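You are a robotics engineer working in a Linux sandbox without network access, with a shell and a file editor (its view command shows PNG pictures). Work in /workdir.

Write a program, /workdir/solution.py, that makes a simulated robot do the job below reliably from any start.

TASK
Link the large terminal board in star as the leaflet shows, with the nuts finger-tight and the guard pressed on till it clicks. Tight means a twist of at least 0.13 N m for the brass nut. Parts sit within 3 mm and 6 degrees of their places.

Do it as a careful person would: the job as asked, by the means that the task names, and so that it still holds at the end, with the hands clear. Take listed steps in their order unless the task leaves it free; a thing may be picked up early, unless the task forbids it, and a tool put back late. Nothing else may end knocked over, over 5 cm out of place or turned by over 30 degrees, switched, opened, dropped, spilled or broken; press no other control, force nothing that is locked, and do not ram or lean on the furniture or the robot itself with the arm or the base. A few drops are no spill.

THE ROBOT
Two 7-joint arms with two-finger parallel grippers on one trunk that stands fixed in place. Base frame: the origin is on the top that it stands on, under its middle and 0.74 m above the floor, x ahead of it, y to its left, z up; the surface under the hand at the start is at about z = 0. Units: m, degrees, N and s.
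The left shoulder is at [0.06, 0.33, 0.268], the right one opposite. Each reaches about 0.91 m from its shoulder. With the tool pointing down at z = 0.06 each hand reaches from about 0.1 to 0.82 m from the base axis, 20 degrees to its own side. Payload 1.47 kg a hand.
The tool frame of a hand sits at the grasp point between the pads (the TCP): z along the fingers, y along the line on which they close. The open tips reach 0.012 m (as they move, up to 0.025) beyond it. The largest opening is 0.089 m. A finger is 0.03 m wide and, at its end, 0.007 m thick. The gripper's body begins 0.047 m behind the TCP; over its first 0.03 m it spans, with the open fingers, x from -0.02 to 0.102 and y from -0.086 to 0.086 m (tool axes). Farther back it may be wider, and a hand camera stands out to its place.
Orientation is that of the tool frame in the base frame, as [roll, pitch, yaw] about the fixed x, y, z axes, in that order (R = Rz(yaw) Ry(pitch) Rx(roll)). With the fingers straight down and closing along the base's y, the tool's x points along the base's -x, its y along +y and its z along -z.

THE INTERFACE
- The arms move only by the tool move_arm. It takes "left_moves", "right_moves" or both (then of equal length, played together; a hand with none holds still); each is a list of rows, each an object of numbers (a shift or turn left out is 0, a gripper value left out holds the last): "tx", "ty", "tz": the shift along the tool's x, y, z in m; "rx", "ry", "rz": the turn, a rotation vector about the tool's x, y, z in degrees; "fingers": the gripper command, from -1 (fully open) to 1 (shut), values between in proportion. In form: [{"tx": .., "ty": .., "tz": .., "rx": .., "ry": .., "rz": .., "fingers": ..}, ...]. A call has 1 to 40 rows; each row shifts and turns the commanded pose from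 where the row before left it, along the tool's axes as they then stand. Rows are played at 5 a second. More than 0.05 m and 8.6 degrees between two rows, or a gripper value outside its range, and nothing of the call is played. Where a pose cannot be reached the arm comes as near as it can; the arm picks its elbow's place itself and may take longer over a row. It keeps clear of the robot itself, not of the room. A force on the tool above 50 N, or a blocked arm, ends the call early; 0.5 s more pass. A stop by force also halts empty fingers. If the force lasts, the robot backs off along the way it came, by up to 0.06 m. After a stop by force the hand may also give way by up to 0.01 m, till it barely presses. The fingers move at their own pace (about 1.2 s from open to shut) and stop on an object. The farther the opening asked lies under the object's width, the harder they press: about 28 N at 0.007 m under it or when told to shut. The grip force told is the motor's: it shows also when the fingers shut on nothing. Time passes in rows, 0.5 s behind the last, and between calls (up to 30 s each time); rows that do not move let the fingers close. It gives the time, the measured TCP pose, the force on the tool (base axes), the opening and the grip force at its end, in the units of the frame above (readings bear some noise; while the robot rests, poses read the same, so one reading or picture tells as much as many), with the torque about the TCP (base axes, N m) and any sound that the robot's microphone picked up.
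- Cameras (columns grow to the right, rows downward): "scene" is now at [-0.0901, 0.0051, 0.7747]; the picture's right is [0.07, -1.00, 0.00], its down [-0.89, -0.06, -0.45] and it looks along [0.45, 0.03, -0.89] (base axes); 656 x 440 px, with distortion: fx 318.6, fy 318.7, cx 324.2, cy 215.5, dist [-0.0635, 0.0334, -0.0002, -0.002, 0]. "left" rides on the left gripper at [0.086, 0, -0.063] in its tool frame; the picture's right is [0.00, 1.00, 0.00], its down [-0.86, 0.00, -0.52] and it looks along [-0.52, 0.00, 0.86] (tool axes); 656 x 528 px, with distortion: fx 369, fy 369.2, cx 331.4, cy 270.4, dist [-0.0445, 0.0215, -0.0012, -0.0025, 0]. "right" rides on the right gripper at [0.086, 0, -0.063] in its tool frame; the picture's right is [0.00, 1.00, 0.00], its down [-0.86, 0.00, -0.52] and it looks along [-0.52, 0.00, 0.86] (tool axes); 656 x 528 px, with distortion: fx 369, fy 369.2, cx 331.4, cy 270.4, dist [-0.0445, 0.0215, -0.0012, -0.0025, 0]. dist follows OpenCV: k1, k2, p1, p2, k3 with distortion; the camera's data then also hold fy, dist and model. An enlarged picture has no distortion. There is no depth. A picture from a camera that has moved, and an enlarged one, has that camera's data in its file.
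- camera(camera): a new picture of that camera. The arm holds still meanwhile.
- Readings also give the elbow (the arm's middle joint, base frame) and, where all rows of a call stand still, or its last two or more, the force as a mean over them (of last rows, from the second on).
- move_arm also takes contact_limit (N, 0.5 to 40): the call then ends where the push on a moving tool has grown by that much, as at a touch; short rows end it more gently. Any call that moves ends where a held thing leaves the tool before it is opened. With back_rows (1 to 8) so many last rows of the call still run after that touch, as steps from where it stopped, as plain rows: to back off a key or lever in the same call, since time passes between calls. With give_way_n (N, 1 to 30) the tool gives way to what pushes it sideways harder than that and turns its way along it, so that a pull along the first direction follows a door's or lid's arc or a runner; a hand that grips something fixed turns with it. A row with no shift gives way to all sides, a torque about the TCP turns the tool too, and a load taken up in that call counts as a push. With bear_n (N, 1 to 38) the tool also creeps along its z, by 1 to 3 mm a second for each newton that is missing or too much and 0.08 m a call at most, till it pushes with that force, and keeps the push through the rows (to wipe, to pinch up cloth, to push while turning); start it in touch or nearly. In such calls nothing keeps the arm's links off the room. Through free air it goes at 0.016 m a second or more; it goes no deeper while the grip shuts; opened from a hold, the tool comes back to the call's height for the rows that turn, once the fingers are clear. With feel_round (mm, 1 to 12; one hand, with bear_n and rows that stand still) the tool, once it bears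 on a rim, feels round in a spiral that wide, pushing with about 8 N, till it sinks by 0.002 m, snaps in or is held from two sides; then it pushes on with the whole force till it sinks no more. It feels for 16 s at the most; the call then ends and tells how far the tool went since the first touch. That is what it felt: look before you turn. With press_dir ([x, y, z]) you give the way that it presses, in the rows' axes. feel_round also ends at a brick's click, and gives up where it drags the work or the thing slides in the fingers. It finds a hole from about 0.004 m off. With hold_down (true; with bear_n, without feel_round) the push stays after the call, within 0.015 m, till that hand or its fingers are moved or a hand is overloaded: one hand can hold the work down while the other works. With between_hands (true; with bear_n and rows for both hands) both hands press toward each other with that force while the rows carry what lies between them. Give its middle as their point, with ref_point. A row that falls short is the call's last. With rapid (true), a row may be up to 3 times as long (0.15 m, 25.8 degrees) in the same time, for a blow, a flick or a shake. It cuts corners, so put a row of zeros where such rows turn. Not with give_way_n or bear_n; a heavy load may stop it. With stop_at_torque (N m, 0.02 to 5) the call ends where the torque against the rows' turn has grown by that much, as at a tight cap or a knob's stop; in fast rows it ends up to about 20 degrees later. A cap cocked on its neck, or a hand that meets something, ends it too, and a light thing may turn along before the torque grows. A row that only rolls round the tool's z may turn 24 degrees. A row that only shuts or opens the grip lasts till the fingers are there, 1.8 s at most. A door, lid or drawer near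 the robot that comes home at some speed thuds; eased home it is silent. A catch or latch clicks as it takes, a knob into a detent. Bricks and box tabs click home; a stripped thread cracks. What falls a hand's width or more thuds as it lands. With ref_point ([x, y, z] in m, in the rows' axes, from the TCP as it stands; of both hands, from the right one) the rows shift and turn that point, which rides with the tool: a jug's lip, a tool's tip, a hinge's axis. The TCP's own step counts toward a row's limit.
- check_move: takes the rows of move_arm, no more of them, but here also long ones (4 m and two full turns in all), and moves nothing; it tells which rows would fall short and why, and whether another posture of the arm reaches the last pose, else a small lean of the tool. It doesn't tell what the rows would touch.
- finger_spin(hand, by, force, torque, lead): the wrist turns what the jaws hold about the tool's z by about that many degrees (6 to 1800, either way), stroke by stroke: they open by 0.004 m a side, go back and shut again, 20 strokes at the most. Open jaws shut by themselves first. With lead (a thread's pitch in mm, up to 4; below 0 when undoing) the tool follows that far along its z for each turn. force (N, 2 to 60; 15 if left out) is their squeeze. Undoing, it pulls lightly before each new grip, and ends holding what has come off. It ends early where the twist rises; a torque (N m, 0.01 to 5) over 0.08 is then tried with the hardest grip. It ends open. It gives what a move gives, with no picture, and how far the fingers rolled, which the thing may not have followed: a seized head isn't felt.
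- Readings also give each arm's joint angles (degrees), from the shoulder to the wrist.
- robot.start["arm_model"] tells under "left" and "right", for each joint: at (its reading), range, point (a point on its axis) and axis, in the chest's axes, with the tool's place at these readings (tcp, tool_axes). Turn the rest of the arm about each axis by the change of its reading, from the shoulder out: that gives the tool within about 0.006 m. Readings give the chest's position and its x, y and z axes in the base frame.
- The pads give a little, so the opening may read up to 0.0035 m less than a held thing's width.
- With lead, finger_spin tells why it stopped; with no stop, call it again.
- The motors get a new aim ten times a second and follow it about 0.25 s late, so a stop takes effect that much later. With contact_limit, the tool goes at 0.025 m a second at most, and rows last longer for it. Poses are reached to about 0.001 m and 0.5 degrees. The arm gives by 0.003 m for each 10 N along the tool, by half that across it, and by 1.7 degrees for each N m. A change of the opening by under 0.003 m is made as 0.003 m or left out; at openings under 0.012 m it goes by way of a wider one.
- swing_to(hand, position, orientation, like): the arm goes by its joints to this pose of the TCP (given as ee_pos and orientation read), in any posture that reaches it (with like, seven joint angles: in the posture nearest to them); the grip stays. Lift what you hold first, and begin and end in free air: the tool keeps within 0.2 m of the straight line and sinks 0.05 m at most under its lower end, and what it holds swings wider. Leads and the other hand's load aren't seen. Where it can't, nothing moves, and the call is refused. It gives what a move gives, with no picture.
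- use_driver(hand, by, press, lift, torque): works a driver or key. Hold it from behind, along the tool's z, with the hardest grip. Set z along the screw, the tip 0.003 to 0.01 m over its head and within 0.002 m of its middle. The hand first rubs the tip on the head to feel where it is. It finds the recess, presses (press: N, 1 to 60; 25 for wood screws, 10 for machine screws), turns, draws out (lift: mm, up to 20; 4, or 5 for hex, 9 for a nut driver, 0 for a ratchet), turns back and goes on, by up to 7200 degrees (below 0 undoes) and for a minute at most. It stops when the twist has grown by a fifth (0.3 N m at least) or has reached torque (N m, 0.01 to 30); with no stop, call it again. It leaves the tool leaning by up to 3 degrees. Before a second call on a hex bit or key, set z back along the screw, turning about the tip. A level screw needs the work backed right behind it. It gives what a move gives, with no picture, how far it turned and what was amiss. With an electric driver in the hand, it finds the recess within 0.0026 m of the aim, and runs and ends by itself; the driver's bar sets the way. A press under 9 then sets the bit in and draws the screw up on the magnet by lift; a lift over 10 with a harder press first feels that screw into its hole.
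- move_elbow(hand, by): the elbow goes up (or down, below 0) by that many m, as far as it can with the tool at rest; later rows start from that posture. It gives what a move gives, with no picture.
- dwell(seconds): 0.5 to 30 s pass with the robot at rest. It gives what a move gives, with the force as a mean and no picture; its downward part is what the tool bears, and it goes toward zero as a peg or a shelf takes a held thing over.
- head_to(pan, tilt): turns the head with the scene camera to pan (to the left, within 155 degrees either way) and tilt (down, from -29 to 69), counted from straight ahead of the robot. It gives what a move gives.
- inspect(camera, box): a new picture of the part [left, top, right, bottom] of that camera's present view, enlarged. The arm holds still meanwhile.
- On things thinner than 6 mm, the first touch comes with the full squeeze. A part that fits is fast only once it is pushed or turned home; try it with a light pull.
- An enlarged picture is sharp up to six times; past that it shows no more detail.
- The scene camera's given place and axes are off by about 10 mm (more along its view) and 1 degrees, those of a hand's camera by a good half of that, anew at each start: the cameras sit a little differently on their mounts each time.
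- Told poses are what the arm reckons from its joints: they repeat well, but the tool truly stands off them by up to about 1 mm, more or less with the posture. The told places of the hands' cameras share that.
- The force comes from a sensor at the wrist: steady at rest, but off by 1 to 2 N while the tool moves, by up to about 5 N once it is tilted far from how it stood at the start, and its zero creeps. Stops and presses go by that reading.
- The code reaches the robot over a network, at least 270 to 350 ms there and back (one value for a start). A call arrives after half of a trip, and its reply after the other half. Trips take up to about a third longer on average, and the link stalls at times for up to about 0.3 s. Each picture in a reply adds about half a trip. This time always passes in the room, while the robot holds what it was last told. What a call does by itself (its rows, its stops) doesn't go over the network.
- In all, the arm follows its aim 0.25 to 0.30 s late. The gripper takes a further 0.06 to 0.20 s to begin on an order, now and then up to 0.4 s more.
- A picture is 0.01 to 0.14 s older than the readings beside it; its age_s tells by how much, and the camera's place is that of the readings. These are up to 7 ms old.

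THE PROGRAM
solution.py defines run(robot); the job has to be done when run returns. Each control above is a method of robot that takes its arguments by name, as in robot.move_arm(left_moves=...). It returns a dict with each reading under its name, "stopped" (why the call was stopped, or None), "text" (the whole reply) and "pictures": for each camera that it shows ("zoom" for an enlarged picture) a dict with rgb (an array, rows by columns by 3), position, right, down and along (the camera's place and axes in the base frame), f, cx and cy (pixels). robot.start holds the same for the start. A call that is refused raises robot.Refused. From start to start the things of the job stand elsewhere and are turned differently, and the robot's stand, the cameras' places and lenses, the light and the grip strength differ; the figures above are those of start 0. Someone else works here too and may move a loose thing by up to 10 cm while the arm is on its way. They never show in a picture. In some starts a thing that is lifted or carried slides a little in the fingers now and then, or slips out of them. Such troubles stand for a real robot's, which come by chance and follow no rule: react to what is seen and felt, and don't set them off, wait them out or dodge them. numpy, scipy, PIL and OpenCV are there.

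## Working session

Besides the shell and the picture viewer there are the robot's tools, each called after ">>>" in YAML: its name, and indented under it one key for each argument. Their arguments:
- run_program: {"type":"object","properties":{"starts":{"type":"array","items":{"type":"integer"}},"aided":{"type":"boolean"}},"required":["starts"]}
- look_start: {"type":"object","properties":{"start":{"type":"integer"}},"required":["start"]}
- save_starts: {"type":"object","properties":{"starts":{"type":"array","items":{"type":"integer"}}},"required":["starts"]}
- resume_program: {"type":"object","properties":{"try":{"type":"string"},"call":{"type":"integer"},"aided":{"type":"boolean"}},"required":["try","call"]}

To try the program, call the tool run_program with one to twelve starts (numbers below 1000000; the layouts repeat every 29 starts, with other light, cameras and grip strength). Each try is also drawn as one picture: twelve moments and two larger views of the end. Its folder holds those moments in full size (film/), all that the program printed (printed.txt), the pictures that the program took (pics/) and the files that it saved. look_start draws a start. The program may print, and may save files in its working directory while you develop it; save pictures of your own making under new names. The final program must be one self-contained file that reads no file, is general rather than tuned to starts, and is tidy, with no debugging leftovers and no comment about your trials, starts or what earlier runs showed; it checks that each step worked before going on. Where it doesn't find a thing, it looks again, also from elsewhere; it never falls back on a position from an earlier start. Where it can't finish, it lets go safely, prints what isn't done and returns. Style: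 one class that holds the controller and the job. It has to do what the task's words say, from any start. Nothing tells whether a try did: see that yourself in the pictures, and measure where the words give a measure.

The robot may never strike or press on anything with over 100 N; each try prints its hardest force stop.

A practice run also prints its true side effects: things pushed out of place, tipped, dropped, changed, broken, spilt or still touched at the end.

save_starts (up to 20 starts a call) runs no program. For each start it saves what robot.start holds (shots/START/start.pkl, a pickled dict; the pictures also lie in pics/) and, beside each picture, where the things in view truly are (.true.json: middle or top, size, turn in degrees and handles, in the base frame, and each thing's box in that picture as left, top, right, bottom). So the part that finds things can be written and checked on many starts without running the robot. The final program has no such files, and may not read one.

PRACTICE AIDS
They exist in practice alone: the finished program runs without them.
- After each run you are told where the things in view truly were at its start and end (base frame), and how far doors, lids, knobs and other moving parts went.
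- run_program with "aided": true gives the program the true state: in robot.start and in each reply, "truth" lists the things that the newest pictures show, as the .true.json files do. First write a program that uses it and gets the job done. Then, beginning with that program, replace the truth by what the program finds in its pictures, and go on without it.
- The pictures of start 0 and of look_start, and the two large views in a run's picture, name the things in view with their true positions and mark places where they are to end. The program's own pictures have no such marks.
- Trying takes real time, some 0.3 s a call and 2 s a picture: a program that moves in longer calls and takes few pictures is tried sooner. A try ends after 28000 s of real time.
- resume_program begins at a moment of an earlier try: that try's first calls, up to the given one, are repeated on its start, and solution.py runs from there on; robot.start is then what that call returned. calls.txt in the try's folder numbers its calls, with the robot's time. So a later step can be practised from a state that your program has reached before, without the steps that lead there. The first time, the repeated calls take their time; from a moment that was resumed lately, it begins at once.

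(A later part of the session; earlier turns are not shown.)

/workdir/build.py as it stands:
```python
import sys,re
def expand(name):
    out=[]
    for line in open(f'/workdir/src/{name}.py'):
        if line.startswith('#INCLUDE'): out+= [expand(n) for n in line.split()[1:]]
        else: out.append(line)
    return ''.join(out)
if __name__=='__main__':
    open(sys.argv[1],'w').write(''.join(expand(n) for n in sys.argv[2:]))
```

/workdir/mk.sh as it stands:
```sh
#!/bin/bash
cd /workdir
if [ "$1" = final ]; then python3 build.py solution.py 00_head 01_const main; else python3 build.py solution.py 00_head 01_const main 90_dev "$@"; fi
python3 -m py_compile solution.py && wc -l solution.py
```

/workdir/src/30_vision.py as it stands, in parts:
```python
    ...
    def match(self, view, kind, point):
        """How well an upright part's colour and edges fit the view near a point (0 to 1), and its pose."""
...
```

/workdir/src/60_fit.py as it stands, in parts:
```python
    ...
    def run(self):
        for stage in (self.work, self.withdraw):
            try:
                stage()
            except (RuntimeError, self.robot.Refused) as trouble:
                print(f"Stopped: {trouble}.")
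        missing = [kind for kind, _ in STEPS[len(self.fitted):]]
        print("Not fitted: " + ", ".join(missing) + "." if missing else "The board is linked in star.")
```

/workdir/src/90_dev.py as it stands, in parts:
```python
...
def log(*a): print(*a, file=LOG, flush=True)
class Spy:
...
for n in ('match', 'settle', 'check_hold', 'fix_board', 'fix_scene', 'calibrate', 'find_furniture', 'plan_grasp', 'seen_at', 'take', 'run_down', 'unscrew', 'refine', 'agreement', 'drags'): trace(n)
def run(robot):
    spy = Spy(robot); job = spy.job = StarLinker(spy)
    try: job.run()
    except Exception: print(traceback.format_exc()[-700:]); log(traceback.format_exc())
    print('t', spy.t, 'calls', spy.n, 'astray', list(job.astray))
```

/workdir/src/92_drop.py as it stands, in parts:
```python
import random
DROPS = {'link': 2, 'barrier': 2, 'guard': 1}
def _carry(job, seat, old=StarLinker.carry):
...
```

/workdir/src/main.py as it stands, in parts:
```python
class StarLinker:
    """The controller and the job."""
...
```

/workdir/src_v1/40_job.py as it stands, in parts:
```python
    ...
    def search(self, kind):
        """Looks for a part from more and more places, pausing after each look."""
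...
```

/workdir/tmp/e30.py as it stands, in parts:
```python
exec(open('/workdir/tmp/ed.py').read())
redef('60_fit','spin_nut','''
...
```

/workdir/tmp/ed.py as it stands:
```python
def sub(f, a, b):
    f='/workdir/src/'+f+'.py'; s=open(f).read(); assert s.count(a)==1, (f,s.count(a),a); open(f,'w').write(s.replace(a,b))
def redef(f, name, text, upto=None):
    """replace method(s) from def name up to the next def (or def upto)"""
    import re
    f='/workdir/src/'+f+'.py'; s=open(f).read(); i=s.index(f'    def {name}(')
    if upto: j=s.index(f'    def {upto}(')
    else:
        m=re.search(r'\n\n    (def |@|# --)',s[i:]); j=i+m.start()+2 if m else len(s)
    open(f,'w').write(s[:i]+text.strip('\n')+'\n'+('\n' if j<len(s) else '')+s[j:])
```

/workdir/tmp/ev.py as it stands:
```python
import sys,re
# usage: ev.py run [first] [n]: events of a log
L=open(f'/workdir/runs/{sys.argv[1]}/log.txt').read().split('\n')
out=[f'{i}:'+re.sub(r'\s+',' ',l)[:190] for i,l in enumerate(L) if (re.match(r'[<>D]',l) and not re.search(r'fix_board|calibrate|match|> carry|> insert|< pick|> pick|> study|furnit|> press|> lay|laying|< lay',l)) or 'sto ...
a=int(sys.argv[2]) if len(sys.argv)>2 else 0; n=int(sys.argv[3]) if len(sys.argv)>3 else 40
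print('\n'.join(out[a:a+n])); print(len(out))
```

>>> run_program:
  starts: [232,233,234,235,236,237,238,239,240,241,242,243]
  aided: true

```text
start 232: the program ran to its end; ended at 1002 s after 256 calls; force stops 0; side effects: none; picture: runs/029_start232/film.png
truly, at the start (base frame, m): star link middle [0.34, 0.21, 0.018], turned 0.0 degrees; phase barrier middle [0.295, -0.202, 0.03], turned -90.0 degrees; phase barrier middle [0.295, -0.258, 0.03], turned -90.0 degrees; brass nut middle [0.169, 0.073, 0.005], turned -92.0 degrees; brass nut middle [0.417, 0.145, 0.005], turned 162.0 degrees; brass nut middle [0.293, 0.428, 0.005], turned 112.0 degrees; finger guard middle [0.42, -0.245, 0.016], turned 51.0 degrees; leaflet middle [0.633, -0.106, 0.133], turned -97.0 degrees
truly, at the end (base frame, m): star link middle [0.383, 0.0, 0.046], turned -90.0 degrees; phase barrier middle [0.335, 0.023, 0.06], turned -90.0 degrees; phase barrier middle [0.335, -0.023, 0.06], turned -90.0 degrees; brass nut middle [0.382, 0.0, 0.052], turned -95.0 degrees; brass nut middle [0.382, 0.045, 0.052], turned -44.0 degrees; brass nut middle [0.382, -0.045, 0.052], turned -18.0 degrees; finger guard middle [0.382, 0.0, 0.052], turned 90.0 degrees
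The board is linked in star.
t 1001.9 calls 256 astray []

start 233: the program ran to its end; ended at 1005 s after 252 calls; force stops 0; side effects: none; picture: runs/029_start233/film.png
truly, at the start (base frame, m): star link middle [0.34, 0.21, 0.018], turned 0.0 degrees; phase barrier middle [0.295, -0.202, 0.03], turned -90.0 degrees; phase barrier middle [0.295, -0.258, 0.03], turned -90.0 degrees; brass nut middle [0.328, 0.378, 0.005], turned -171.0 degrees; brass nut middle [0.154, 0.057, 0.005], turned 142.0 degrees; brass nut middle [0.489, 0.15, 0.005], turned -111.0 degrees; finger guard middle [0.219, -0.117, 0.016], turned -82.0 degrees; leaflet middle [0.686, -0.025, 0.133], turned -100.0 degrees
truly, at the end (base frame, m): star link middle [0.383, 0.0, 0.046], turned -90.0 degrees; phase barrier middle [0.335, 0.023, 0.06], turned -90.0 degrees; phase barrier middle [0.335, -0.022, 0.06], turned -90.0 degrees; brass nut middle [0.383, -0.045, 0.052], turned 101.0 degrees; brass nut middle [0.383, 0.0, 0.052], turned 103.0 degrees; brass nut middle [0.383, 0.045, 0.052], turned -140.0 degrees; finger guard middle [0.382, 0.0, 0.052], turned -90.0 degrees
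The board is linked in star.
t 1004.9 calls 252 astray []

start 234: the program ran to its end; ended at 1013 s after 263 calls; force stops 0; side effects: none; picture: runs/029_start234/film.png
truly, at the start (base frame, m): star link middle [0.24, 0.11, 0.018], turned 0.0 degrees; phase barrier middle [0.195, -0.302, 0.03], turned -90.0 degrees; phase barrier middle [0.195, -0.358, 0.03], turned -90.0 degrees; brass nut middle [0.062, -0.057, 0.005], turned 81.0 degrees; brass nut middle [0.174, 0.051, 0.005], turned 59.0 degrees; brass nut middle [0.429, -0.019, 0.005], turned 13.0 degrees; finger guard middle [0.376, -0.329, 0.016], turned -10.0 degrees; leaflet middle [0.567, -0.147, 0.133], turned -88.0 degrees
truly, at the end (base frame, m): star link middle [0.283, -0.101, 0.046], turned -90.0 degrees; phase barrier middle [0.235, -0.078, 0.06], turned -90.0 degrees; phase barrier middle [0.235, -0.122, 0.06], turned -90.0 degrees; brass nut middle [0.282, -0.145, 0.052], turned 143.0 degrees; brass nut middle [0.283, -0.055, 0.052], turned 41.0 degrees; brass nut middle [0.283, -0.1, 0.052], turned 42.0 degrees; finger guard middle [0.282, -0.1, 0.052], turned 90.0 degrees
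The board is linked in star.
t 1012.8 calls 263 astray []

start 235: the program ran to its end; ended at 1517 s after 565 calls; force stops 0; side effects: none; picture: runs/029_start235/film.png
truly, at the start (base frame, m): star link middle [0.29, 0.11, 0.018], turned 0.0 degrees; phase barrier middle [0.245, -0.302, 0.03], turned -90.0 degrees; phase barrier middle [0.245, -0.358, 0.03], turned -90.0 degrees; brass nut middle [0.265, 0.196, 0.005], turned 107.0 degrees; brass nut middle [0.341, 0.301, 0.005], turned 31.0 degrees; brass nut middle [0.214, 0.162, 0.005], turned 124.0 degrees; finger guard middle [0.225, -0.445, 0.016], turned -13.0 degrees; leaflet middle [0.568, -0.02, 0.133], turned -73.0 degrees
truly, at the end (base frame, m): star link middle [0.332, -0.1, 0.046], turned -90.0 degrees; phase barrier middle [0.285, -0.078, 0.06], turned 90.0 degrees; phase barrier middle [0.285, -0.123, 0.06], turned -90.0 degrees; brass nut middle [0.332, -0.1, 0.052], turned 104.0 degrees; brass nut middle [0.332, -0.145, 0.052], turned -19.0 degrees; brass nut middle [0.332, -0.055, 0.052], turned 102.0 degrees; finger guard middle [0.332, -0.1, 0.052], turned 90.0 degrees
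The board is linked in star.
t 1516.8 calls 565 astray []

start 236: the program ran to its end; ended at 983 s after 256 calls; force stops 0; side effects: none; picture: runs/029_start236/film.png
truly, at the start (base frame, m): star link middle [0.34, 0.11, 0.018], turned 0.0 degrees; phase barrier middle [0.295, -0.302, 0.03], turned -90.0 degrees; phase barrier middle [0.295, -0.358, 0.03], turned -90.0 degrees; brass nut middle [0.371, 0.182, 0.005], turned 174.0 degrees; brass nut middle [0.241, -0.031, 0.005], turned -27.0 degrees; brass nut middle [0.489, -0.022, 0.005], turned -68.0 degrees; finger guard middle [0.393, -0.305, 0.016], turned 55.0 degrees; leaflet middle [0.667, -0.051, 0.133], turned -92.0 degrees
truly, at the end (base frame, m): star link middle [0.382, -0.1, 0.046], turned -90.0 degrees; phase barrier middle [0.335, -0.077, 0.06], turned -90.0 degrees; phase barrier middle [0.335, -0.122, 0.06], turned -90.0 degrees; brass nut middle [0.383, -0.145, 0.052], turned 101.0 degrees; brass nut middle [0.382, -0.055, 0.052], turned 102.0 degrees; brass nut middle [0.383, -0.1, 0.052], turned -91.0 degrees; finger guard middle [0.382, -0.1, 0.052], turned 90.0 degrees
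The board is linked in star.
t 983.0 calls 256 astray []

start 237: the program ran to its end; ended at 979 s after 252 calls; force stops 0; side effects: none; picture: runs/029_start237/film.png
truly, at the start (base frame, m): star link middle [0.34, 0.21, 0.018], turned 0.0 degrees; phase barrier middle [0.295, -0.202, 0.03], turned -90.0 degrees; phase barrier middle [0.295, -0.258, 0.03], turned -90.0 degrees; brass nut middle [0.228, 0.2, 0.005], turned 95.0 degrees; brass nut middle [0.278, 0.306, 0.005], turned -11.0 degrees; brass nut middle [0.185, 0.109, 0.005], turned 152.0 degrees; finger guard middle [0.133, -0.112, 0.016], turned 174.0 degrees; leaflet middle [0.675, -0.022, 0.133], turned -107.0 degrees
truly, at the end (base frame, m): star link middle [0.383, 0.0, 0.046], turned -90.0 degrees; phase barrier middle [0.335, 0.023, 0.06], turned -90.0 degrees; phase barrier middle [0.335, -0.022, 0.06], turned -90.0 degrees; brass nut middle [0.382, 0.0, 0.052], turned 103.0 degrees; brass nut middle [0.382, -0.045, 0.052], turned -79.0 degrees; brass nut middle [0.382, 0.045, 0.052], turned 162.0 degrees; finger guard middle [0.382, 0.0, 0.052], turned -90.0 degrees
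The board is linked in star.
t 978.9 calls 252 astray []

start 238: the program ran to its end; ended at 1034 s after 269 calls; force stops 0; side effects: none; picture: runs/029_start238/film.png
truly, at the start (base frame, m): star link middle [0.24, 0.11, 0.018], turned 0.0 degrees; phase barrier middle [0.195, -0.302, 0.03], turned -90.0 degrees; phase barrier middle [0.195, -0.358, 0.03], turned -90.0 degrees; brass nut middle [0.188, 0.05, 0.005], turned -31.0 degrees; brass nut middle [0.42, -0.011, 0.005], turned -6.0 degrees; brass nut middle [0.082, 0.058, 0.005], turned 110.0 degrees; finger guard middle [0.425, -0.249, 0.016], turned 56.0 degrees; leaflet middle [0.601, -0.041, 0.133], turned -94.0 degrees
truly, at the end (base frame, m): star link middle [0.282, -0.099, 0.046], turned -91.0 degrees; phase barrier middle [0.235, -0.077, 0.06], turned -90.0 degrees; phase barrier middle [0.235, -0.123, 0.06], turned -90.0 degrees; brass nut middle [0.282, -0.055, 0.052], turned 162.0 degrees; brass nut middle [0.282, -0.1, 0.052], turned -77.0 degrees; brass nut middle [0.282, -0.145, 0.052], turned -18.0 degrees; finger guard middle [0.282, -0.1, 0.052], turned -90.0 degrees
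The board is linked in star.
t 1033.9 calls 269 astray []

start 239: the program ran to its end; ended at 998 s after 254 calls; force stops 0; side effects: none; picture: runs/029_start239/film.png
truly, at the start (base frame, m): star link middle [0.34, 0.16, 0.018], turned 0.0 degrees; phase barrier middle [0.295, -0.252, 0.03], turned -90.0 degrees; phase barrier middle [0.295, -0.308, 0.03], turned -90.0 degrees; brass nut middle [0.365, 0.326, 0.005], turned -147.0 degrees; brass nut middle [0.412, 0.383, 0.005], turned 9.0 degrees; brass nut middle [0.332, 0.103, 0.005], turned -103.0 degrees; finger guard middle [0.322, -0.386, 0.016], turned 153.0 degrees; leaflet middle [0.621, 0.065, 0.133], turned -79.0 degrees
truly, at the end (base frame, m): star link middle [0.382, -0.05, 0.046], turned -90.0 degrees; phase barrier middle [0.335, -0.028, 0.06], turned -90.0 degrees; phase barrier middle [0.335, -0.073, 0.06], turned -91.0 degrees; brass nut middle [0.383, -0.05, 0.052], turned 103.0 degrees; brass nut middle [0.382, -0.095, 0.052], turned -77.0 degrees; brass nut middle [0.383, -0.005, 0.052], turned 103.0 degrees; finger guard middle [0.382, -0.05, 0.052], turned -90.0 degrees
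The board is linked in star.
t 998.1 calls 254 astray []

start 240: the program ran to its end; ended at 1001 s after 255 calls; force stops 0; side effects: none; picture: runs/029_start240/film.png
truly, at the start (base frame, m): star link middle [0.34, 0.162, 0.018], turned 1.0 degrees; phase barrier middle [0.295, -0.252, 0.03], turned -90.0 degrees; phase barrier middle [0.295, -0.308, 0.03], turned -90.0 degrees; brass nut middle [0.233, 0.039, 0.005], turned 88.0 degrees; brass nut middle [0.344, 0.287, 0.005], turned -90.0 degrees; brass nut middle [0.202, -0.038, 0.005], turned 117.0 degrees; finger guard middle [0.176, -0.279, 0.016], turned -175.0 degrees; leaflet middle [0.699, -0.029, 0.133], turned -90.0 degrees
truly, at the end (base frame, m): star link middle [0.382, -0.05, 0.046], turned -90.0 degrees; phase barrier middle [0.335, -0.027, 0.06], turned -90.0 degrees; phase barrier middle [0.335, -0.072, 0.06], turned -90.0 degrees; brass nut middle [0.382, -0.005, 0.052], turned 162.0 degrees; brass nut middle [0.382, -0.095, 0.052], turned 162.0 degrees; brass nut middle [0.382, -0.05, 0.052], turned 102.0 degrees; finger guard middle [0.382, -0.05, 0.052], turned -90.0 degrees
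The board is linked in star.
t 1000.9 calls 255 astray []

start 241: the program ran to its end; ended at 981 s after 270 calls; force stops 0; side effects: none; picture: runs/029_start241/film.png
truly, at the start (base frame, m): star link middle [0.19, 0.21, 0.018], turned 0.0 degrees; phase barrier middle [0.145, -0.202, 0.03], turned -90.0 degrees; phase barrier middle [0.145, -0.258, 0.03], turned -90.0 degrees; brass nut middle [0.294, 0.277, 0.005], turned -85.0 degrees; brass nut middle [0.322, 0.164, 0.005], turned 100.0 degrees; brass nut middle [0.204, 0.318, 0.005], turned 70.0 degrees; finger guard middle [0.039, -0.151, 0.016], turned -152.0 degrees; leaflet middle [0.508, 0.113, 0.133], turned -89.0 degrees
truly, at the end (base frame, m): star link middle [0.233, 0.0, 0.046], turned -90.0 degrees; phase barrier middle [0.185, 0.022, 0.06], turned -90.0 degrees; phase barrier middle [0.185, -0.023, 0.06], turned -90.0 degrees; brass nut middle [0.232, 0.0, 0.052], turned -137.0 degrees; brass nut middle [0.232, 0.045, 0.052], turned 81.0 degrees; brass nut middle [0.232, -0.045, 0.052], turned -19.0 degrees; finger guard middle [0.232, 0.0, 0.052], turned -90.0 degrees
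The board is linked in star.
t 980.9 calls 270 astray []

start 242: the program ran to its end; ended at 1022 s after 262 calls; force stops 0; side effects: none; picture: runs/029_start242/film.png
truly, at the start (base frame, m): star link middle [0.29, 0.21, 0.018], turned 0.0 degrees; phase barrier middle [0.245, -0.202, 0.03], turned -90.0 degrees; phase barrier middle [0.245, -0.258, 0.03], turned -90.0 degrees; brass nut middle [0.385, 0.193, 0.005], turned -134.0 degrees; brass nut middle [0.203, 0.234, 0.005], turned 72.0 degrees; brass nut middle [0.317, 0.158, 0.005], turned -78.0 degrees; finger guard middle [0.131, -0.021, 0.016], turned -146.0 degrees; leaflet middle [0.546, 0.137, 0.133], turned -89.0 degrees
truly, at the end (base frame, m): star link middle [0.333, 0.0, 0.046], turned -90.0 degrees; phase barrier middle [0.285, 0.022, 0.06], turned -90.0 degrees; phase barrier middle [0.285, -0.022, 0.06], turned -90.0 degrees; brass nut middle [0.332, 0.0, 0.052], turned -138.0 degrees; brass nut middle [0.332, -0.045, 0.052], turned 42.0 degrees; brass nut middle [0.332, 0.045, 0.052], turned 102.0 degrees; finger guard middle [0.332, 0.0, 0.052], turned -90.0 degrees
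The board is linked in star.
t 1022.0 calls 262 astray []

start 243: the program ran to its end; ended at 987 s after 269 calls; force stops 0; side effects: none; picture: runs/029_start243/film.png
truly, at the start (base frame, m): star link middle [0.29, 0.16, 0.018], turned 0.0 degrees; phase barrier middle [0.245, -0.252, 0.03], turned -90.0 degrees; phase barrier middle [0.245, -0.308, 0.03], turned -90.0 degrees; brass nut middle [0.139, -0.015, 0.005], turned -87.0 degrees; brass nut middle [0.14, 0.108, 0.005], turned -10.0 degrees; brass nut middle [0.348, 0.343, 0.005], turned 104.0 degrees; finger guard middle [0.446, -0.043, 0.016], turned -76.0 degrees; leaflet middle [0.661, -0.063, 0.133], turned -97.0 degrees
truly, at the end (base frame, m): star link middle [0.332, -0.051, 0.046], turned -90.0 degrees; phase barrier middle [0.285, -0.028, 0.06], turned -90.0 degrees; phase barrier middle [0.285, -0.072, 0.06], turned -90.0 degrees; brass nut middle [0.332, -0.095, 0.052], turned -19.0 degrees; brass nut middle [0.332, -0.005, 0.052], turned -18.0 degrees; brass nut middle [0.332, -0.05, 0.052], turned -14.0 degrees; finger guard middle [0.332, -0.05, 0.052], turned 90.0 degrees
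The board is linked in star.
t 986.5 calls 269 astray []
```

```bash
cd /workdir; cat > tmp/nuts.sh <<'EOF'
for d in "$@"; do echo -n "$(basename $d): "; grep -h -E "finger_spin|seen_at nut" $d/log.txt | sed -E "s/.*finger_spin (.) \[([-0-9.]+)\] \{[^}]*\} \[ *([-0-9.]+) +([-0-9.]+) +([-0-9.]+) .*F (\[[^]]*\]) g([0-9.]+) \['fingers rolled: ([-0-9]+)[.0-9]*', 'strokes: ([0-9]+)'(.*)/z\5:\8/; s/< seen_at nut = \[ *[-0-9.]+ +[-0-9.]+ +([-0-9.]+) +([-0-9.]+) .*/=> \1 \2 |/" | tr '\n' ' '; echo; done
EOF
bash tmp/nuts.sh runs/029_*; grep -h finger_spin runs/029_*/log.txt | grep -oE "stopped: .*" | sort | uniq -c;  python3 tmp/ev.py 029_start235 0 200 | cut -c1-200 | head -120
```

```text
029_start232: z79.9:1080 z78.3:540 z75.8:360 z74.:207 z75.2:1 => -0.5 15.5 | z79.7:1080 z77.4:540 z76.8:360 z75.:207 z75.8:1 => -0.6 25.6 | z80.9:1080 z78.3:540 z77.5:360 z75.6:183 z75.4:1 => -0.5 41.7 | 
029_start233: z81.2:1080 z78.1:540 z76.2:360 z75.3:182 z75.9:1 => -0.5 39.6 | z80.2:1080 z78.3:540 z76.9:360 z75.2:182 z75.7:1 => -0.8 43.3 | z80.9:1080 z79.3:540 z76.:360 z75.8:182 z75.7:1 => -0.7 41.4 | 
029_start234: z79.8:1080 z77.2:540 z77.4:360 z75.4:153 z75.3:1 => -0.6 41.5 | z80.6:1080 z76.5:540 z77.4:360 z75.3:153 z75.2:1 => -0.8 42.2 | z80.1:1080 z78.5:540 z77.1:360 z75.5:168 z76.5:1 => -1.1 22.8 | 
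029_start235: z82.7:1080 z79.3:540 z77.3:360 z75.5:192 z75.3:1 => -0.7 41.7 | z81.9:1080 z78.1:540 z77.3:360 z75.6:138 z75.5:1 => -0.7 44.1 | z81.2:1050 z80.7:555 z77.:360 z76.7:196 z76.3:1 => -0.4 40.8 | 
029_start236: z79.9:1040 z78.:560 z75.:360 z74.7:202 z74.4:1 => -0.6 41.9 | z79.7:1040 z76.4:560 z75.6:360 z73.7:212 z74.5:1 => -0.7 28.9 | z79.5:1050 z77.6:555 z75.9:360 z74.9:186 z74.6:1 => -0.6 41.4 | 
029_start237: z79.4:1080 z77.3:540 z76.6:360 z75.3:183 z75.2:1 => -0.7 41.7 | z79.5:1080 z77.8:540 z76.5:360 z75.6:182 z75.4:1 => -0.7 43. | z80.7:1080 z77.8:540 z77.2:360 z75.3:183 z75.9:1 => -0.7 41.1 | 
029_start238: z78.5:1050 z77.5:555 z75.1:360 z74.6:187 z74.3:2 => -0.7 42.2 | z79.7:1050 z76.7:555 z76.4:360 z74.3:188 z75.1:2 => -0.7 43. | z79.7:1080 z77.2:540 z76.4:360 z74.6:155 z75.3:1 => -1.1 42. | 
029_start239: z80.8:1030 z76.5:565 z76.8:360 z75.2:203 z76.:1 => -0.4 42.7 | z79.2:1040 z79.:560 z75.5:360 z75.5:202 z75.3:1 => -0.8 43.4 | z78.6:1040 z77.3:560 z76.1:360 z75.5:212 z75.2:1 => -0.9 42.7 | 
029_start240: z81.3:1030 z77.3:565 z76.3:360 z75.:201 z75.6:1 => -0.9 -3. | z81.4:1030 z76.1:565 z76.3:360 z75.4:211 z75.3:1 => -0.5 41.9 | z80.4:1040 z76.7:560 z76.1:360 z75.1:200 z74.9:1 => -0.7 41. | 
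029_start241: z80.:1050 z77.4:555 z76.5:360 z74.2:221 z74.9:1 => -0.7 21.2 | z79.9:1050 z78.:555 z76.7:360 z75.:196 z75.9:1 => -0.6 42.8 | z80.1:1060 z76.5:550 z76.8:360 z75.5:195 z75.4:1 => -0.8 41.3 | 
029_start242: z79.2:1040 z77.4:560 z76.1:360 z76.:212 z75.8:1 => -0.7 42.6 | z80.5:1050 z77.6:555 z77.9:360 z74.5:202 z75.3:1 => -1. 41.5 | z80.5:1080 z76.8:540 z76.7:360 z75.:190 z75.8:1 => -0.9 41.6 | 
029_start243: z79.5:1080 z77.7:540 z76.2:360 z75.6:194 z75.4:1 => -0.5 41.8 | z80.5:1080 z78.2:540 z76.4:360 z76.:241 z75.8:2 => -0.9 46.2 | z78.6:1080 z77.8:540 z75.9:360 z74.5:171 z75.4:1 => -0.7 41.5 | 
     72 stopped: the twist at the wrist rose to the torque asked for']
32:> fit link [22.5 0. 45.5 90. 0. 0. ]
39:< fix_scene = None mount [ 0.3 0.4 -11.1 0.1 -0.2 -0.9] leaflet [550.4 -21.4 132.1 15. 29. 0. ] (1.8s)
56:< plan_grasp link = left cost 17 gap 34 grip 0 [ 289.4 108.8 34. -179.9 0. 0. ] (1.4s)
60:< settle link = [0.81, [289.7 109.5 17.5 -0. 0. 0. ]] err [-0.3 -0.5 -0.5] yaw -0.0 tilt 0 (0.2s)
61:< plan_grasp link = left cost 15 gap 34 grip 0 [289.7 109.6 34. 180. 0. 0. ] (1.4s)
67:< take link = True (0.0s)
72:< carry = [22.5 0. 50.5 90. 0. 0. ] (0.1s)
76:< check_hold = None moved [0. 0. 0. 0. 0. 0.] err [-1.2 -0.2 -0. ] yaw 0.1 tilt 0 (1.6s)
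79:< insert = True (1.7s)
85:< seen_at link = [-0.1 0.2 1.8 0.1 1.5 0.7] q 0.67 (0.1s)
86:< fit = None [('link', [0.332, -0.1, 0.046], -90.0, 0)] (9.1s)
87:> fit nut [22.5 45. 52. 0. 0. 0. ]
89:< plan_grasp nut = left cost 1 gap 29 grip 0 [213. 160.8 27. 124.8 0. 0. ] (2.1s)
94:< settle nut = [0.86, [213.2 161.9 5. 4.4 0. 0. ]] err [-0.8 -0.1 0. ] yaw 0.4 tilt 0 (0.1s)
95:< plan_grasp nut = left cost 1 gap 29 grip 0 [213.2 161.9 27. 124.4 0. 0. ] (2.0s)
102:< take nut = False (0.0s)
124:< study = [276.6 164.9 6. 64.4 -0.2 0.6] err [ 0.6 -0.1 1. ] yaw 0.4 tilt 0 q [0.67, 0.95] (10.6s)
125:< plan_grasp nut = left cost 29 gap 29 grip 0 [272.1 171.5 28. 124.4 0. 0. ] (3.0s)
132:< take nut = True (0.0s)
137:< carry = [ 22.5 45. 61. 120. 0. 0. ] (0.1s)
142:< check_hold = None moved [ 0. 0. 0. 0. 0. -0.] err [ 0. -1. 1.8] yaw -0.1 tilt 2 (1.1s)
145:< insert = True (1.2s)
147:> screw_home [22.5 45. 52. 0. 0. 0. ] [ 22.5 45. 61. 120. 0. 0. ]
159:< run_down = [-0.05, True] (0.2s)
165:< seen_at nut = [-0.2 0.5 -0.7 41.7 0.2 -0.4] q 0.94 (0.2s)
166:< screw_home = True (0.3s)
167:< fit = None [('nut', [0.265, 0.196, 0.005], 107.0, 0), ('nut', [0.341, 0.301, 0.005], 31.0, 0), ('nut', [0.333, -0.055, 0.052], 102.0, 0)] (19.7s)
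168:> fit nut [22.5 0. 52. 0. 0. 0. ]
170:< plan_grasp nut = left cost 2 gap 29 grip 0 [264.2 195. 27. 106.4 0. 0. ] (1.6s)
175:< settle nut = [0.92, [264.3 196.4 5. 46.5 0. 0. ]] err [-0.7 0.4 0. ] yaw -0.5 tilt 0 (0.1s)
176:< plan_grasp nut = left cost 2 gap 29 grip 0 [264.3 196.4 27. 106.4 0. 0. ] (1.4s)
182:< take nut = True (0.0s)
187:< carry = [ 22.5 0. 61. 120. 0. 0. ] (0.1s)
192:< check_hold = None moved [ 0. 0. 0. -0. 0. -0.] err [-0.7 -0.2 0.3] yaw 0.2 tilt 0 (1.2s)
195:< insert = True (1.2s)
197:> screw_home [22.5 0. 52. 0. 0. 0. ] [ 22.5 0. 61. 120. 0. 0. ]
209:< run_down = [0.17, True] (0.2s)
215:< seen_at nut = [ 0.7 0. -0.7 44.1 0.4 0.2] q 0.93 (0.2s)
216:< screw_home = True (0.4s)
217:< fit = None [('nut', [0.333, -0.1, 0.052], 104.0, 0), ('nut', [0.341, 0.301, 0.005], 31.0, 0), ('nut', [0.333, -0.055, 0.052], 102.0, 0)] (5.0s)
218:> fit nut [ 22.5 -45. 52. 0. 0. 0. ]
220:< plan_grasp nut = left cost 6 gap 29 grip 0 [339.6 300.1 27. 92.8 0. 0. ] (0.5s)
225:< settle nut = [0.91, [340. 301.5 5. 30.8 0. 0. ]] err [-1. 0.5 0. ] yaw -0.2 tilt 0 (0.1s)
226:< plan_grasp nut = left cost 3 gap 29 grip 0 [340. 301.5 27. 150.7 0. 0. ] (0.4s)
231:< settle nut = [0.86, [340. 300.9 5. 30.9 0. 0. ]] err [-1. -0.1 0. ] yaw -0.1 tilt 0 (0.1s)
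232:< plan_grasp nut = left cost 1 gap 29 grip 0 [340. 300.9 27. 150.9 0. 0. ] (0.4s)
238:< take nut = True (0.0s)
243:< carry = [ 22.5 -45. 61. 120. 0. 0. ] (0.1s)
248:< check_hold = None moved [ 0. 0. 0. -0. 0. -0.] err [-0.6 -0.6 -1.1] yaw 0.0 tilt 0 (1.2s)
251:< insert = True (1.2s)
253:> screw_home [ 22.5 -45. 52. 0. 0. 0. ] [ 22.5 -45. 61. 120. 0. 0. ]
265:< run_down = [-0.01, True] (0.2s)
271:< seen_at nut = [-0.5 -0. -0.4 40.8 -0.2 -0.2] q 0.74 (0.2s)
272:< screw_home = True (0.4s)
273:< fit = None [('nut', [0.332, -0.1, 0.052], 104.0, 0), ('nut', [0.332, -0.145, 0.052], -19.0, 0), ('nut', [0.332, -0.055, 0.052], 102.0, 0)] (3.7s)
274:> fit barrier [-25. 22.5 60. 0. 0. 0. ]
280:< plan_grasp barrier = right cost 22 gap 16 grip 0 [ 251.3 -303.7 66. 179.5 -15. 0. ] (1.2s)
285:< settle barrier = [1.00, [ 244.4 -303.5 30. 0. 0. 0. ]] err [-0.6 -1.5 0. ] yaw 0.0 tilt 0 (0.0s)
286:< plan_grasp barrier = right cost 22 gap 16 grip 0 [ 250.9 -303.5 66. -180. -15. 0. ] (1.1s)
292:< take barrier = True (0.0s)
295: #226 t919 move_arm r [10] [ 266.8 -216.7 149.3 -179.9 -15.1 0.2] F [-0.6 -0.2 -0.4] g0.0 ['stopped in row 5 (right hand): the held thing left the tool; the commanded pose is now the measure
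296:< carry = None (0.1s)
307:< study = None q [0.28] (7.0s)
312:< fix_scene = None mount [ -1.1 -2.4 -11.1 0.2 -0.1 -1.1] leaflet [551.9 -25.4 132.1 15. 29. 0. ] (1.9s)
338:< study = [ 233. -402.4 2.2 97.8 0.1 89.9] err [-0. -1.4 0.2] yaw 39.8 tilt 90 q [0.84, 0.84] (7.9s)
339:< plan_grasp barrier = right cost 397 gap 53 grip 4 [ 233. -402.4 24.2 97.8 0. 0. ] (0.7s)
340:< drags 0
347:< take barrier = True (0.0s)
378:< study = [ 387.3 -450.8 2.2 159.6 0.1 90. ] err [ 0.3 -0.8 0.2] yaw -22.4 tilt 90 q [0.93, 0.93] (8.2s)
379:< plan_grasp barrier = right cost 82 gap 52 grip 1 [ 393.3 -434.5 28.5 69.6 44. 0. ] (0.2s)
386:< take barrier = True (0.0s)
389: #323 t1107 move_arm r [32] [ 334.3 -227.2 133.4 179. -4.6 0. ] F [-1.1 0.4 0. ] g29.9 ['heard: thud', 'stopped in row 19 (right hand): the held thing left the tool; the commanded pose is no
390:< carry = None (0.1s)
413:< study = [ 305.6 -264.3 2.1 33.1 0.3 -90. ] err [-0.4 -1.3 0.1] yaw 18.1 tilt 90 q [0.9, 0.84] (7.8s)
414:< plan_grasp barrier = right cost 119 gap 52 grip 3 [ 318.7 -284.4 24.9 123.1 0. 0. ] (0.5s)
421:< take barrier = True (0.0s)
452:< study = [ 409.6 -356.8 2.4 -0.6 -0.1 89.9] err [-0.4 -0.8 0.4] yaw -0.6 tilt 90 q [0.93, 0.93] (7.7s)
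453:< plan_grasp barrier = right cost 82 gap 52 grip 1 [ 409.4 -374.2 28.5 -90.6 44. 0. ] (0.3s)
460:< take barrier = True (0.0s)
465:< carry = [-25. 22.5 60. 180. 0. 0. ] (0.1s)
470:< check_hold = None moved [ 0. -0. 0. -0. 0. 0.] err [-0.2 1.8 2.8] yaw -0.0 tilt 1 (0.5s)
473: #407 t1256 move_arm r [10] {'bear_n': 14, 'feel_round': 3} [288.9 -57.6 78.6 -91.8 -48.1 -0.6] F [-3.8 -1. 1.2] g39.9 ['the right tool went since the first touch: [0.0026, -0.0024, -0.0139]
474:< insert = True (0.6s)
481:< press_home = True (0.0s)
495:< seen_at barrier = None q 0.34 (0.7s)
518:< study = [286.9 -83.4 59.7 0.2 0.3 -16.5] err [-1.1 -1.4 -0.3] yaw 0.2 tilt 17 q [0.82, 0.9] (8.5s)
519:< plan_grasp barrier = right cost 40 gap 16 grip 0 [286.9 -74. 91.3 0.2 -0. -16.5] (2.3s)
526:< take barrier = True (0.0s)
531:< carry = [-25. 22.5 60. 180. 0. 0. ] (0.1s)
536:< check_hold = None moved [-0. 0. 0. -0. 0. 0.] err [ 0.1 -0.3 -0.3] yaw -0.0 tilt 0 (0.6s)
539:< insert = True (0.7s)
546:< press_home = True (0.0s)
552:< seen_at barrier = [ 1.1 -0.1 1.7 -0.1 -0.9 0.2] q 0.80 (0.1s)
553:< fit = None [('barrier', [0.285, -0.078, 0.06], 90.0, 0), ('barrier', [0.245, -0.358, 0.03], -90.0, 0)] (58.9s)
554:> fit barrier [-25. -22.5 60. 0. 0. 0. ]
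556:< plan_grasp barrier = right cost 24 gap 16 grip 0 [ 251.4 -359.9 66. 179.5 -15. 0. ] (0.8s)
561:< settle barrier = [0.99, [ 244.4 -359.2 30. 0.1 0. 0. ]] err [-0.6 -1.2 0. ] yaw 0.1 tilt 0 (0.1s)
562:< plan_grasp barrier = right cost 22 gap 16 grip 0 [ 250.8 -359.1 66. -179.9 -15. 0. ] (0.8s)
567: #485 t1379 move_arm r [3] {'contact_limit': 20} [ 251.1 -359.4 88.2 -179.8 -14.8 -0.3] F [-1.1 -0.3 -0.4] g0.0 ['stopped in row 3 (right hand): the held thing left the tool; the commanded p
570:< take barrier = False (0.0s)
592:< study = [ 244.4 -359.7 30.1 -0.9 0.4 -0.6] err [-0.6 -1.7 0.1] yaw -0.9 tilt 0 q [0.75, 0.81] (7.3s)
593:< plan_grasp barrier = right cost 58 gap 52 grip 1 [ 244.2 -372.1 55.1 -90.9 15. 0. ] (0.8s)
600:< take barrier = True (0.0s)
605:< carry = [-25. -22.5 60. 180. 0. 0. ] (0.1s)
610:< check_hold = None moved [ 0. -0. -9.5 -0. 0. 0. ] err [-0.7 -2. -0.4] yaw 0.0 tilt 1 (0.6s)
613:< insert = True (0.7s)
620:< press_home = True (0.0s)
626:< seen_at barrier = [ 1.2 -0.3 1.5 -0.1 -0.7 0.2] q 0.79 (0.1s)
627:< fit = None [('barrier', [0.285, -0.078, 0.06], 90.0, 0), ('barrier', [0.285, -0.123, 0.06], -90.0, 0)] (11.1s)
628:> fit guard [22.5 0. 51.5 90. 0. 0. ]
630:< plan_grasp guard = right cost 17 gap 43 grip 0 [ 265.9 -456.3 38.5 166.8 0. 0. ] (0.2s)
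634:< settle guard = [0.77, [ 225.3 -446.8 15.5 166.8 0. 0. ]] err [ 0.3 -1.8 -0.5] yaw -0.2 tilt 0 (0.1s)
635:< plan_grasp guard = right cost 15 gap 43 grip 0 [ 266.2 -456.3 38.5 166.8 0. 0. ] (0.2s)
641:< take guard = True (0.0s)
646:< carry = [ 22.5 0. 51.5 -90. 0. 0. ] (0.1s)
651:< check_hold = None moved [ 0. 0. -5.9 0. 0. 0. ] err [ 0.1 1.1 -2.1] yaw 0.1 tilt 4 (1.0s)
654:< insert = True (1.0s)
662:< press_home = True (0.0s)
667:< seen_at guard = [ 0.6 -0.2 2. 0.2 -0.7 -0.6] q 0.67 (0.1s)
668:< fit = None [('guard', [0.332, -0.1, 0.052], 90.0, 0)] (2.1s)
```

```bash
cd /workdir; for d in runs/019_* runs/020_* runs/026_* runs/027_* runs/029_*; do n=$(grep -c "held thing left" $d/log.txt); f=$(grep -c DROPPED $d/log.txt); echo "$(basename $d) slips $n forced $f $(head -2 $d/printed.txt | tr '\n' ' ' | cut -c1-100)"; done | awk '$3>0 || /Stopped/'; ls -d runs/019_* runs/020_* runs/026_* runs/027_* runs/029_* | wc -l
```

```text
019_start116 slips 1 forced 0 The board is linked in star. t 1034.0 calls 312 astray [] 
019_start117 slips 1 forced 0 The board is linked in star. t 1041.9 calls 319 astray [] 
019_start124 slips 2 forced 0 The board is linked in star. t 1062.8 calls 335 astray [] 
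019_start143 slips 1 forced 0 The board is linked in star. t 1011.2 calls 299 astray [] 
020_start156 slips 7 forced 5 FAILED link the link could not be picked up The board is linked in star. 
020_start157 slips 4 forced 4 FAILED nut dev: search cut short The board is linked in star. 
020_start160 slips 1 forced 5 The board is linked in star. t 889.4 calls 459 astray [] 
020_start162 slips 1 forced 5 The board is linked in star. t 1043.6 calls 522 astray [] 
020_start165 slips 2 forced 5 The board is linked in star. t 1583.6 calls 823 astray [] 
026_start217 slips 2 forced 0 The board is linked in star. t 1247.8 calls 448 astray [] 
029_start235 slips 3 forced 0 The board is linked in star. t 1516.8 calls 565 astray [] 
54
```

```bash
cd /workdir; python3 - <<'EOF'
import glob,re
for f in sorted(glob.glob('runs/0*/log.txt')):
    L=open(f).read().split('\n'); kind=None; t0=None
    for i,l in enumerate(L):
        m=re.match(r'> (fit|pick) (\w+)',l)
        if m: kind=m.group(2)
        m=re.search(r' t(\d+) move_arm . \[1\]',l)
        if m: t0=int(m.group(1))
        if 'held thing left' in l and not any('DROPPED' in x for x in L[i:i+3]):
            t=int(re.search(r' t(\d+) ',l).group(1))
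            print(f.split('/')[1],kind,'dt',t-t0 if t0 else None, re.search(r'move_arm . (\[\d+\])',l).group(1) if 'move_arm' in l else l[:40], re.search(r'in row \d+',l).group(0) if 'in row' in l else '', re.search(r'\[ ?-?\d+\.[\d ]+ +-?[\d.]+ +[\d.]+',l).group(0))
EOF
```

```text
013_start14 barrier dt 3 [11] in row 9 [ 324.9   19.9  163.3
014_start57 link dt 4 [16] in row 6 [202.4 174.7 149.7
015_start63 barrier dt 4 [11] in row 1 [ 295.  -257.2  105.
015_start69 barrier dt 0 [1] in row 1 [ 251.7 -308.2   78.2
015_start69 barrier dt 4 [12] in row 3 [ 252.  -315.5  163.2
016_start28 barrier dt 2 [3] in row 3 [ 150.3 -203.1   87.6
017_start34 guard dt 4 [11] in row 4 [ 201.2  -99.2  146.5
017_start34 guard dt 5 [16] in row 8 [ 277.1 -135.   156.3
017_start37 link dt 4 [9] in row 4 [383.  195.5 109.8
017_start39 link dt 6 [2] in row 1 [349.3 330.2  73.1
017_start39 link dt 8 [25] in row 24 [331.5   7.9 108.5
019_start116 barrier dt 4 [11] in row 1 [ 295.6 -257.   106.7
019_start117 link dt 4 [22] in row 5 [340.1 210.1 110.7
019_start124 link dt 8 [22] in row 21 [380.8 -33.8 109.9
019_start124 guard dt 3 [3] in row 3 [ 245.  -264.3   63.9
019_start143 barrier dt 2 [3] in row 3 [ 249.5 -309.2   87.5
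020_start156 link dt 0 [1] in row 1 [482.1 175.5  27.9
020_start156 link dt 0 [1] in row 1 [447.4 183.8  27.8
020_start156 link dt 0 [1] in row 1 [466.6 182.6  28.3
020_start156 link dt 0 [1] in row 1 [464.7 175.4  28.3
020_start156 link dt 0 [1] in row 1 [430.9 183.6  28.2
020_start156 link dt 0 [1] in row 1 [440.  196.6  28.5
020_start156 link dt 0 [1] in row 1 [330.9 -49.8 104.8
020_start157 link dt 0 [1] in row 1 [288.  149.5  44.1
020_start157 link dt 7 [20] in row 15 [380.1 108.4 109.9
020_start157 link dt 1 [3] in row 3 [401.3 148.1  48.1
020_start157 nut dt 5 [19] in row 6 [ 303.5   67.2  112.6
020_start160 nut dt 5 [12] in row 6 [380.3  82.7 110.7
020_start165 link dt 0 [1] in row 1 [243.6 163.8  43.8
020_start165 link dt 4 [20] in row 6 [242.9 164.1 109.6
021_start168 barrier dt 5 [16] in row 9 [ 335.7 -193.1  153.7
021_start168 guard dt 6 [20] in row 14 [ 244.3  -78.9  146.9
021_start168 guard dt 5 [12] in row 5 [412.9 200.6 157.
021_start169 link dt 0 [1] in row 1 [301.3 104.8  28.1
021_start171 barrier dt 2 [3] in row 3 [ 151.6  -74.8   41.3
021_start171 barrier dt 11 [2] in row 2 [158.5 -57.7  42.8
021_start172 link dt 2 [3] in row 3 [291.3 160.7  55.1
021_start172 guard dt 4 [12] in row 6 [ 378.3 -245.1  156.4
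021_start173 barrier dt 8 [35] in row 15 [ 345.7 -375.8  156.4
021_start173 barrier dt 6 [35] in row 6 [ 330.8 -429.6  156.4
022_start171 link dt 9 [2] in row 2 [ 464.1 -401.5   51.2
022_start171 link dt 2 [3] in row 3 [ 446.2 -420.7   62.4
023_start171 link dt 6 [28] in row 12 [ 485.7 -426.3  109.6
026_start217 barrier dt 5 [11] in row 11 [334.8  27.2 165.2
026_start217 guard dt 5 [13] in row 8 [ 435.6   -1.1  147.
029_start235 barrier dt 5 [10] in row 5 [ 266.8 -216.7  149.3
029_start235 barrier dt 8 [32] in row 19 [ 334.3 -227.2  133.4
029_start235 barrier dt 2 [3] in row 3 [ 251.1 -359.4   88.2
```

```bash
cd /workdir; python3 - <<'EOF'
exec(open('/workdir/tmp/ed.py').read())
sub('60_fit','except (RuntimeError, self.robot.Refused) as trouble:','except Exception as trouble:')
sub('92_drop',"DROPS = {'link': 2, 'barrier': 2, 'guard': 1}","DROPS = {'link': 1, 'barrier': 2, 'guard': 2}")
sub('90_dev',"def run(robot):\n    spy = Spy(robot); job = spy.job = StarLinker(spy)","""def _tb(name):
    old = getattr(StarLinker, name)
    def f(job):
        try: return old(job)
        except Exception: log(traceback.format_exc()); raise
    setattr(StarLinker, name, f)
_tb('work'); _tb('withdraw')
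def run(robot):
    spy = Spy(robot); job = spy.job = StarLinker(spy)""")
EOF
./mk.sh 91_quick 92_drop
```

```text
1551 solution.py
```

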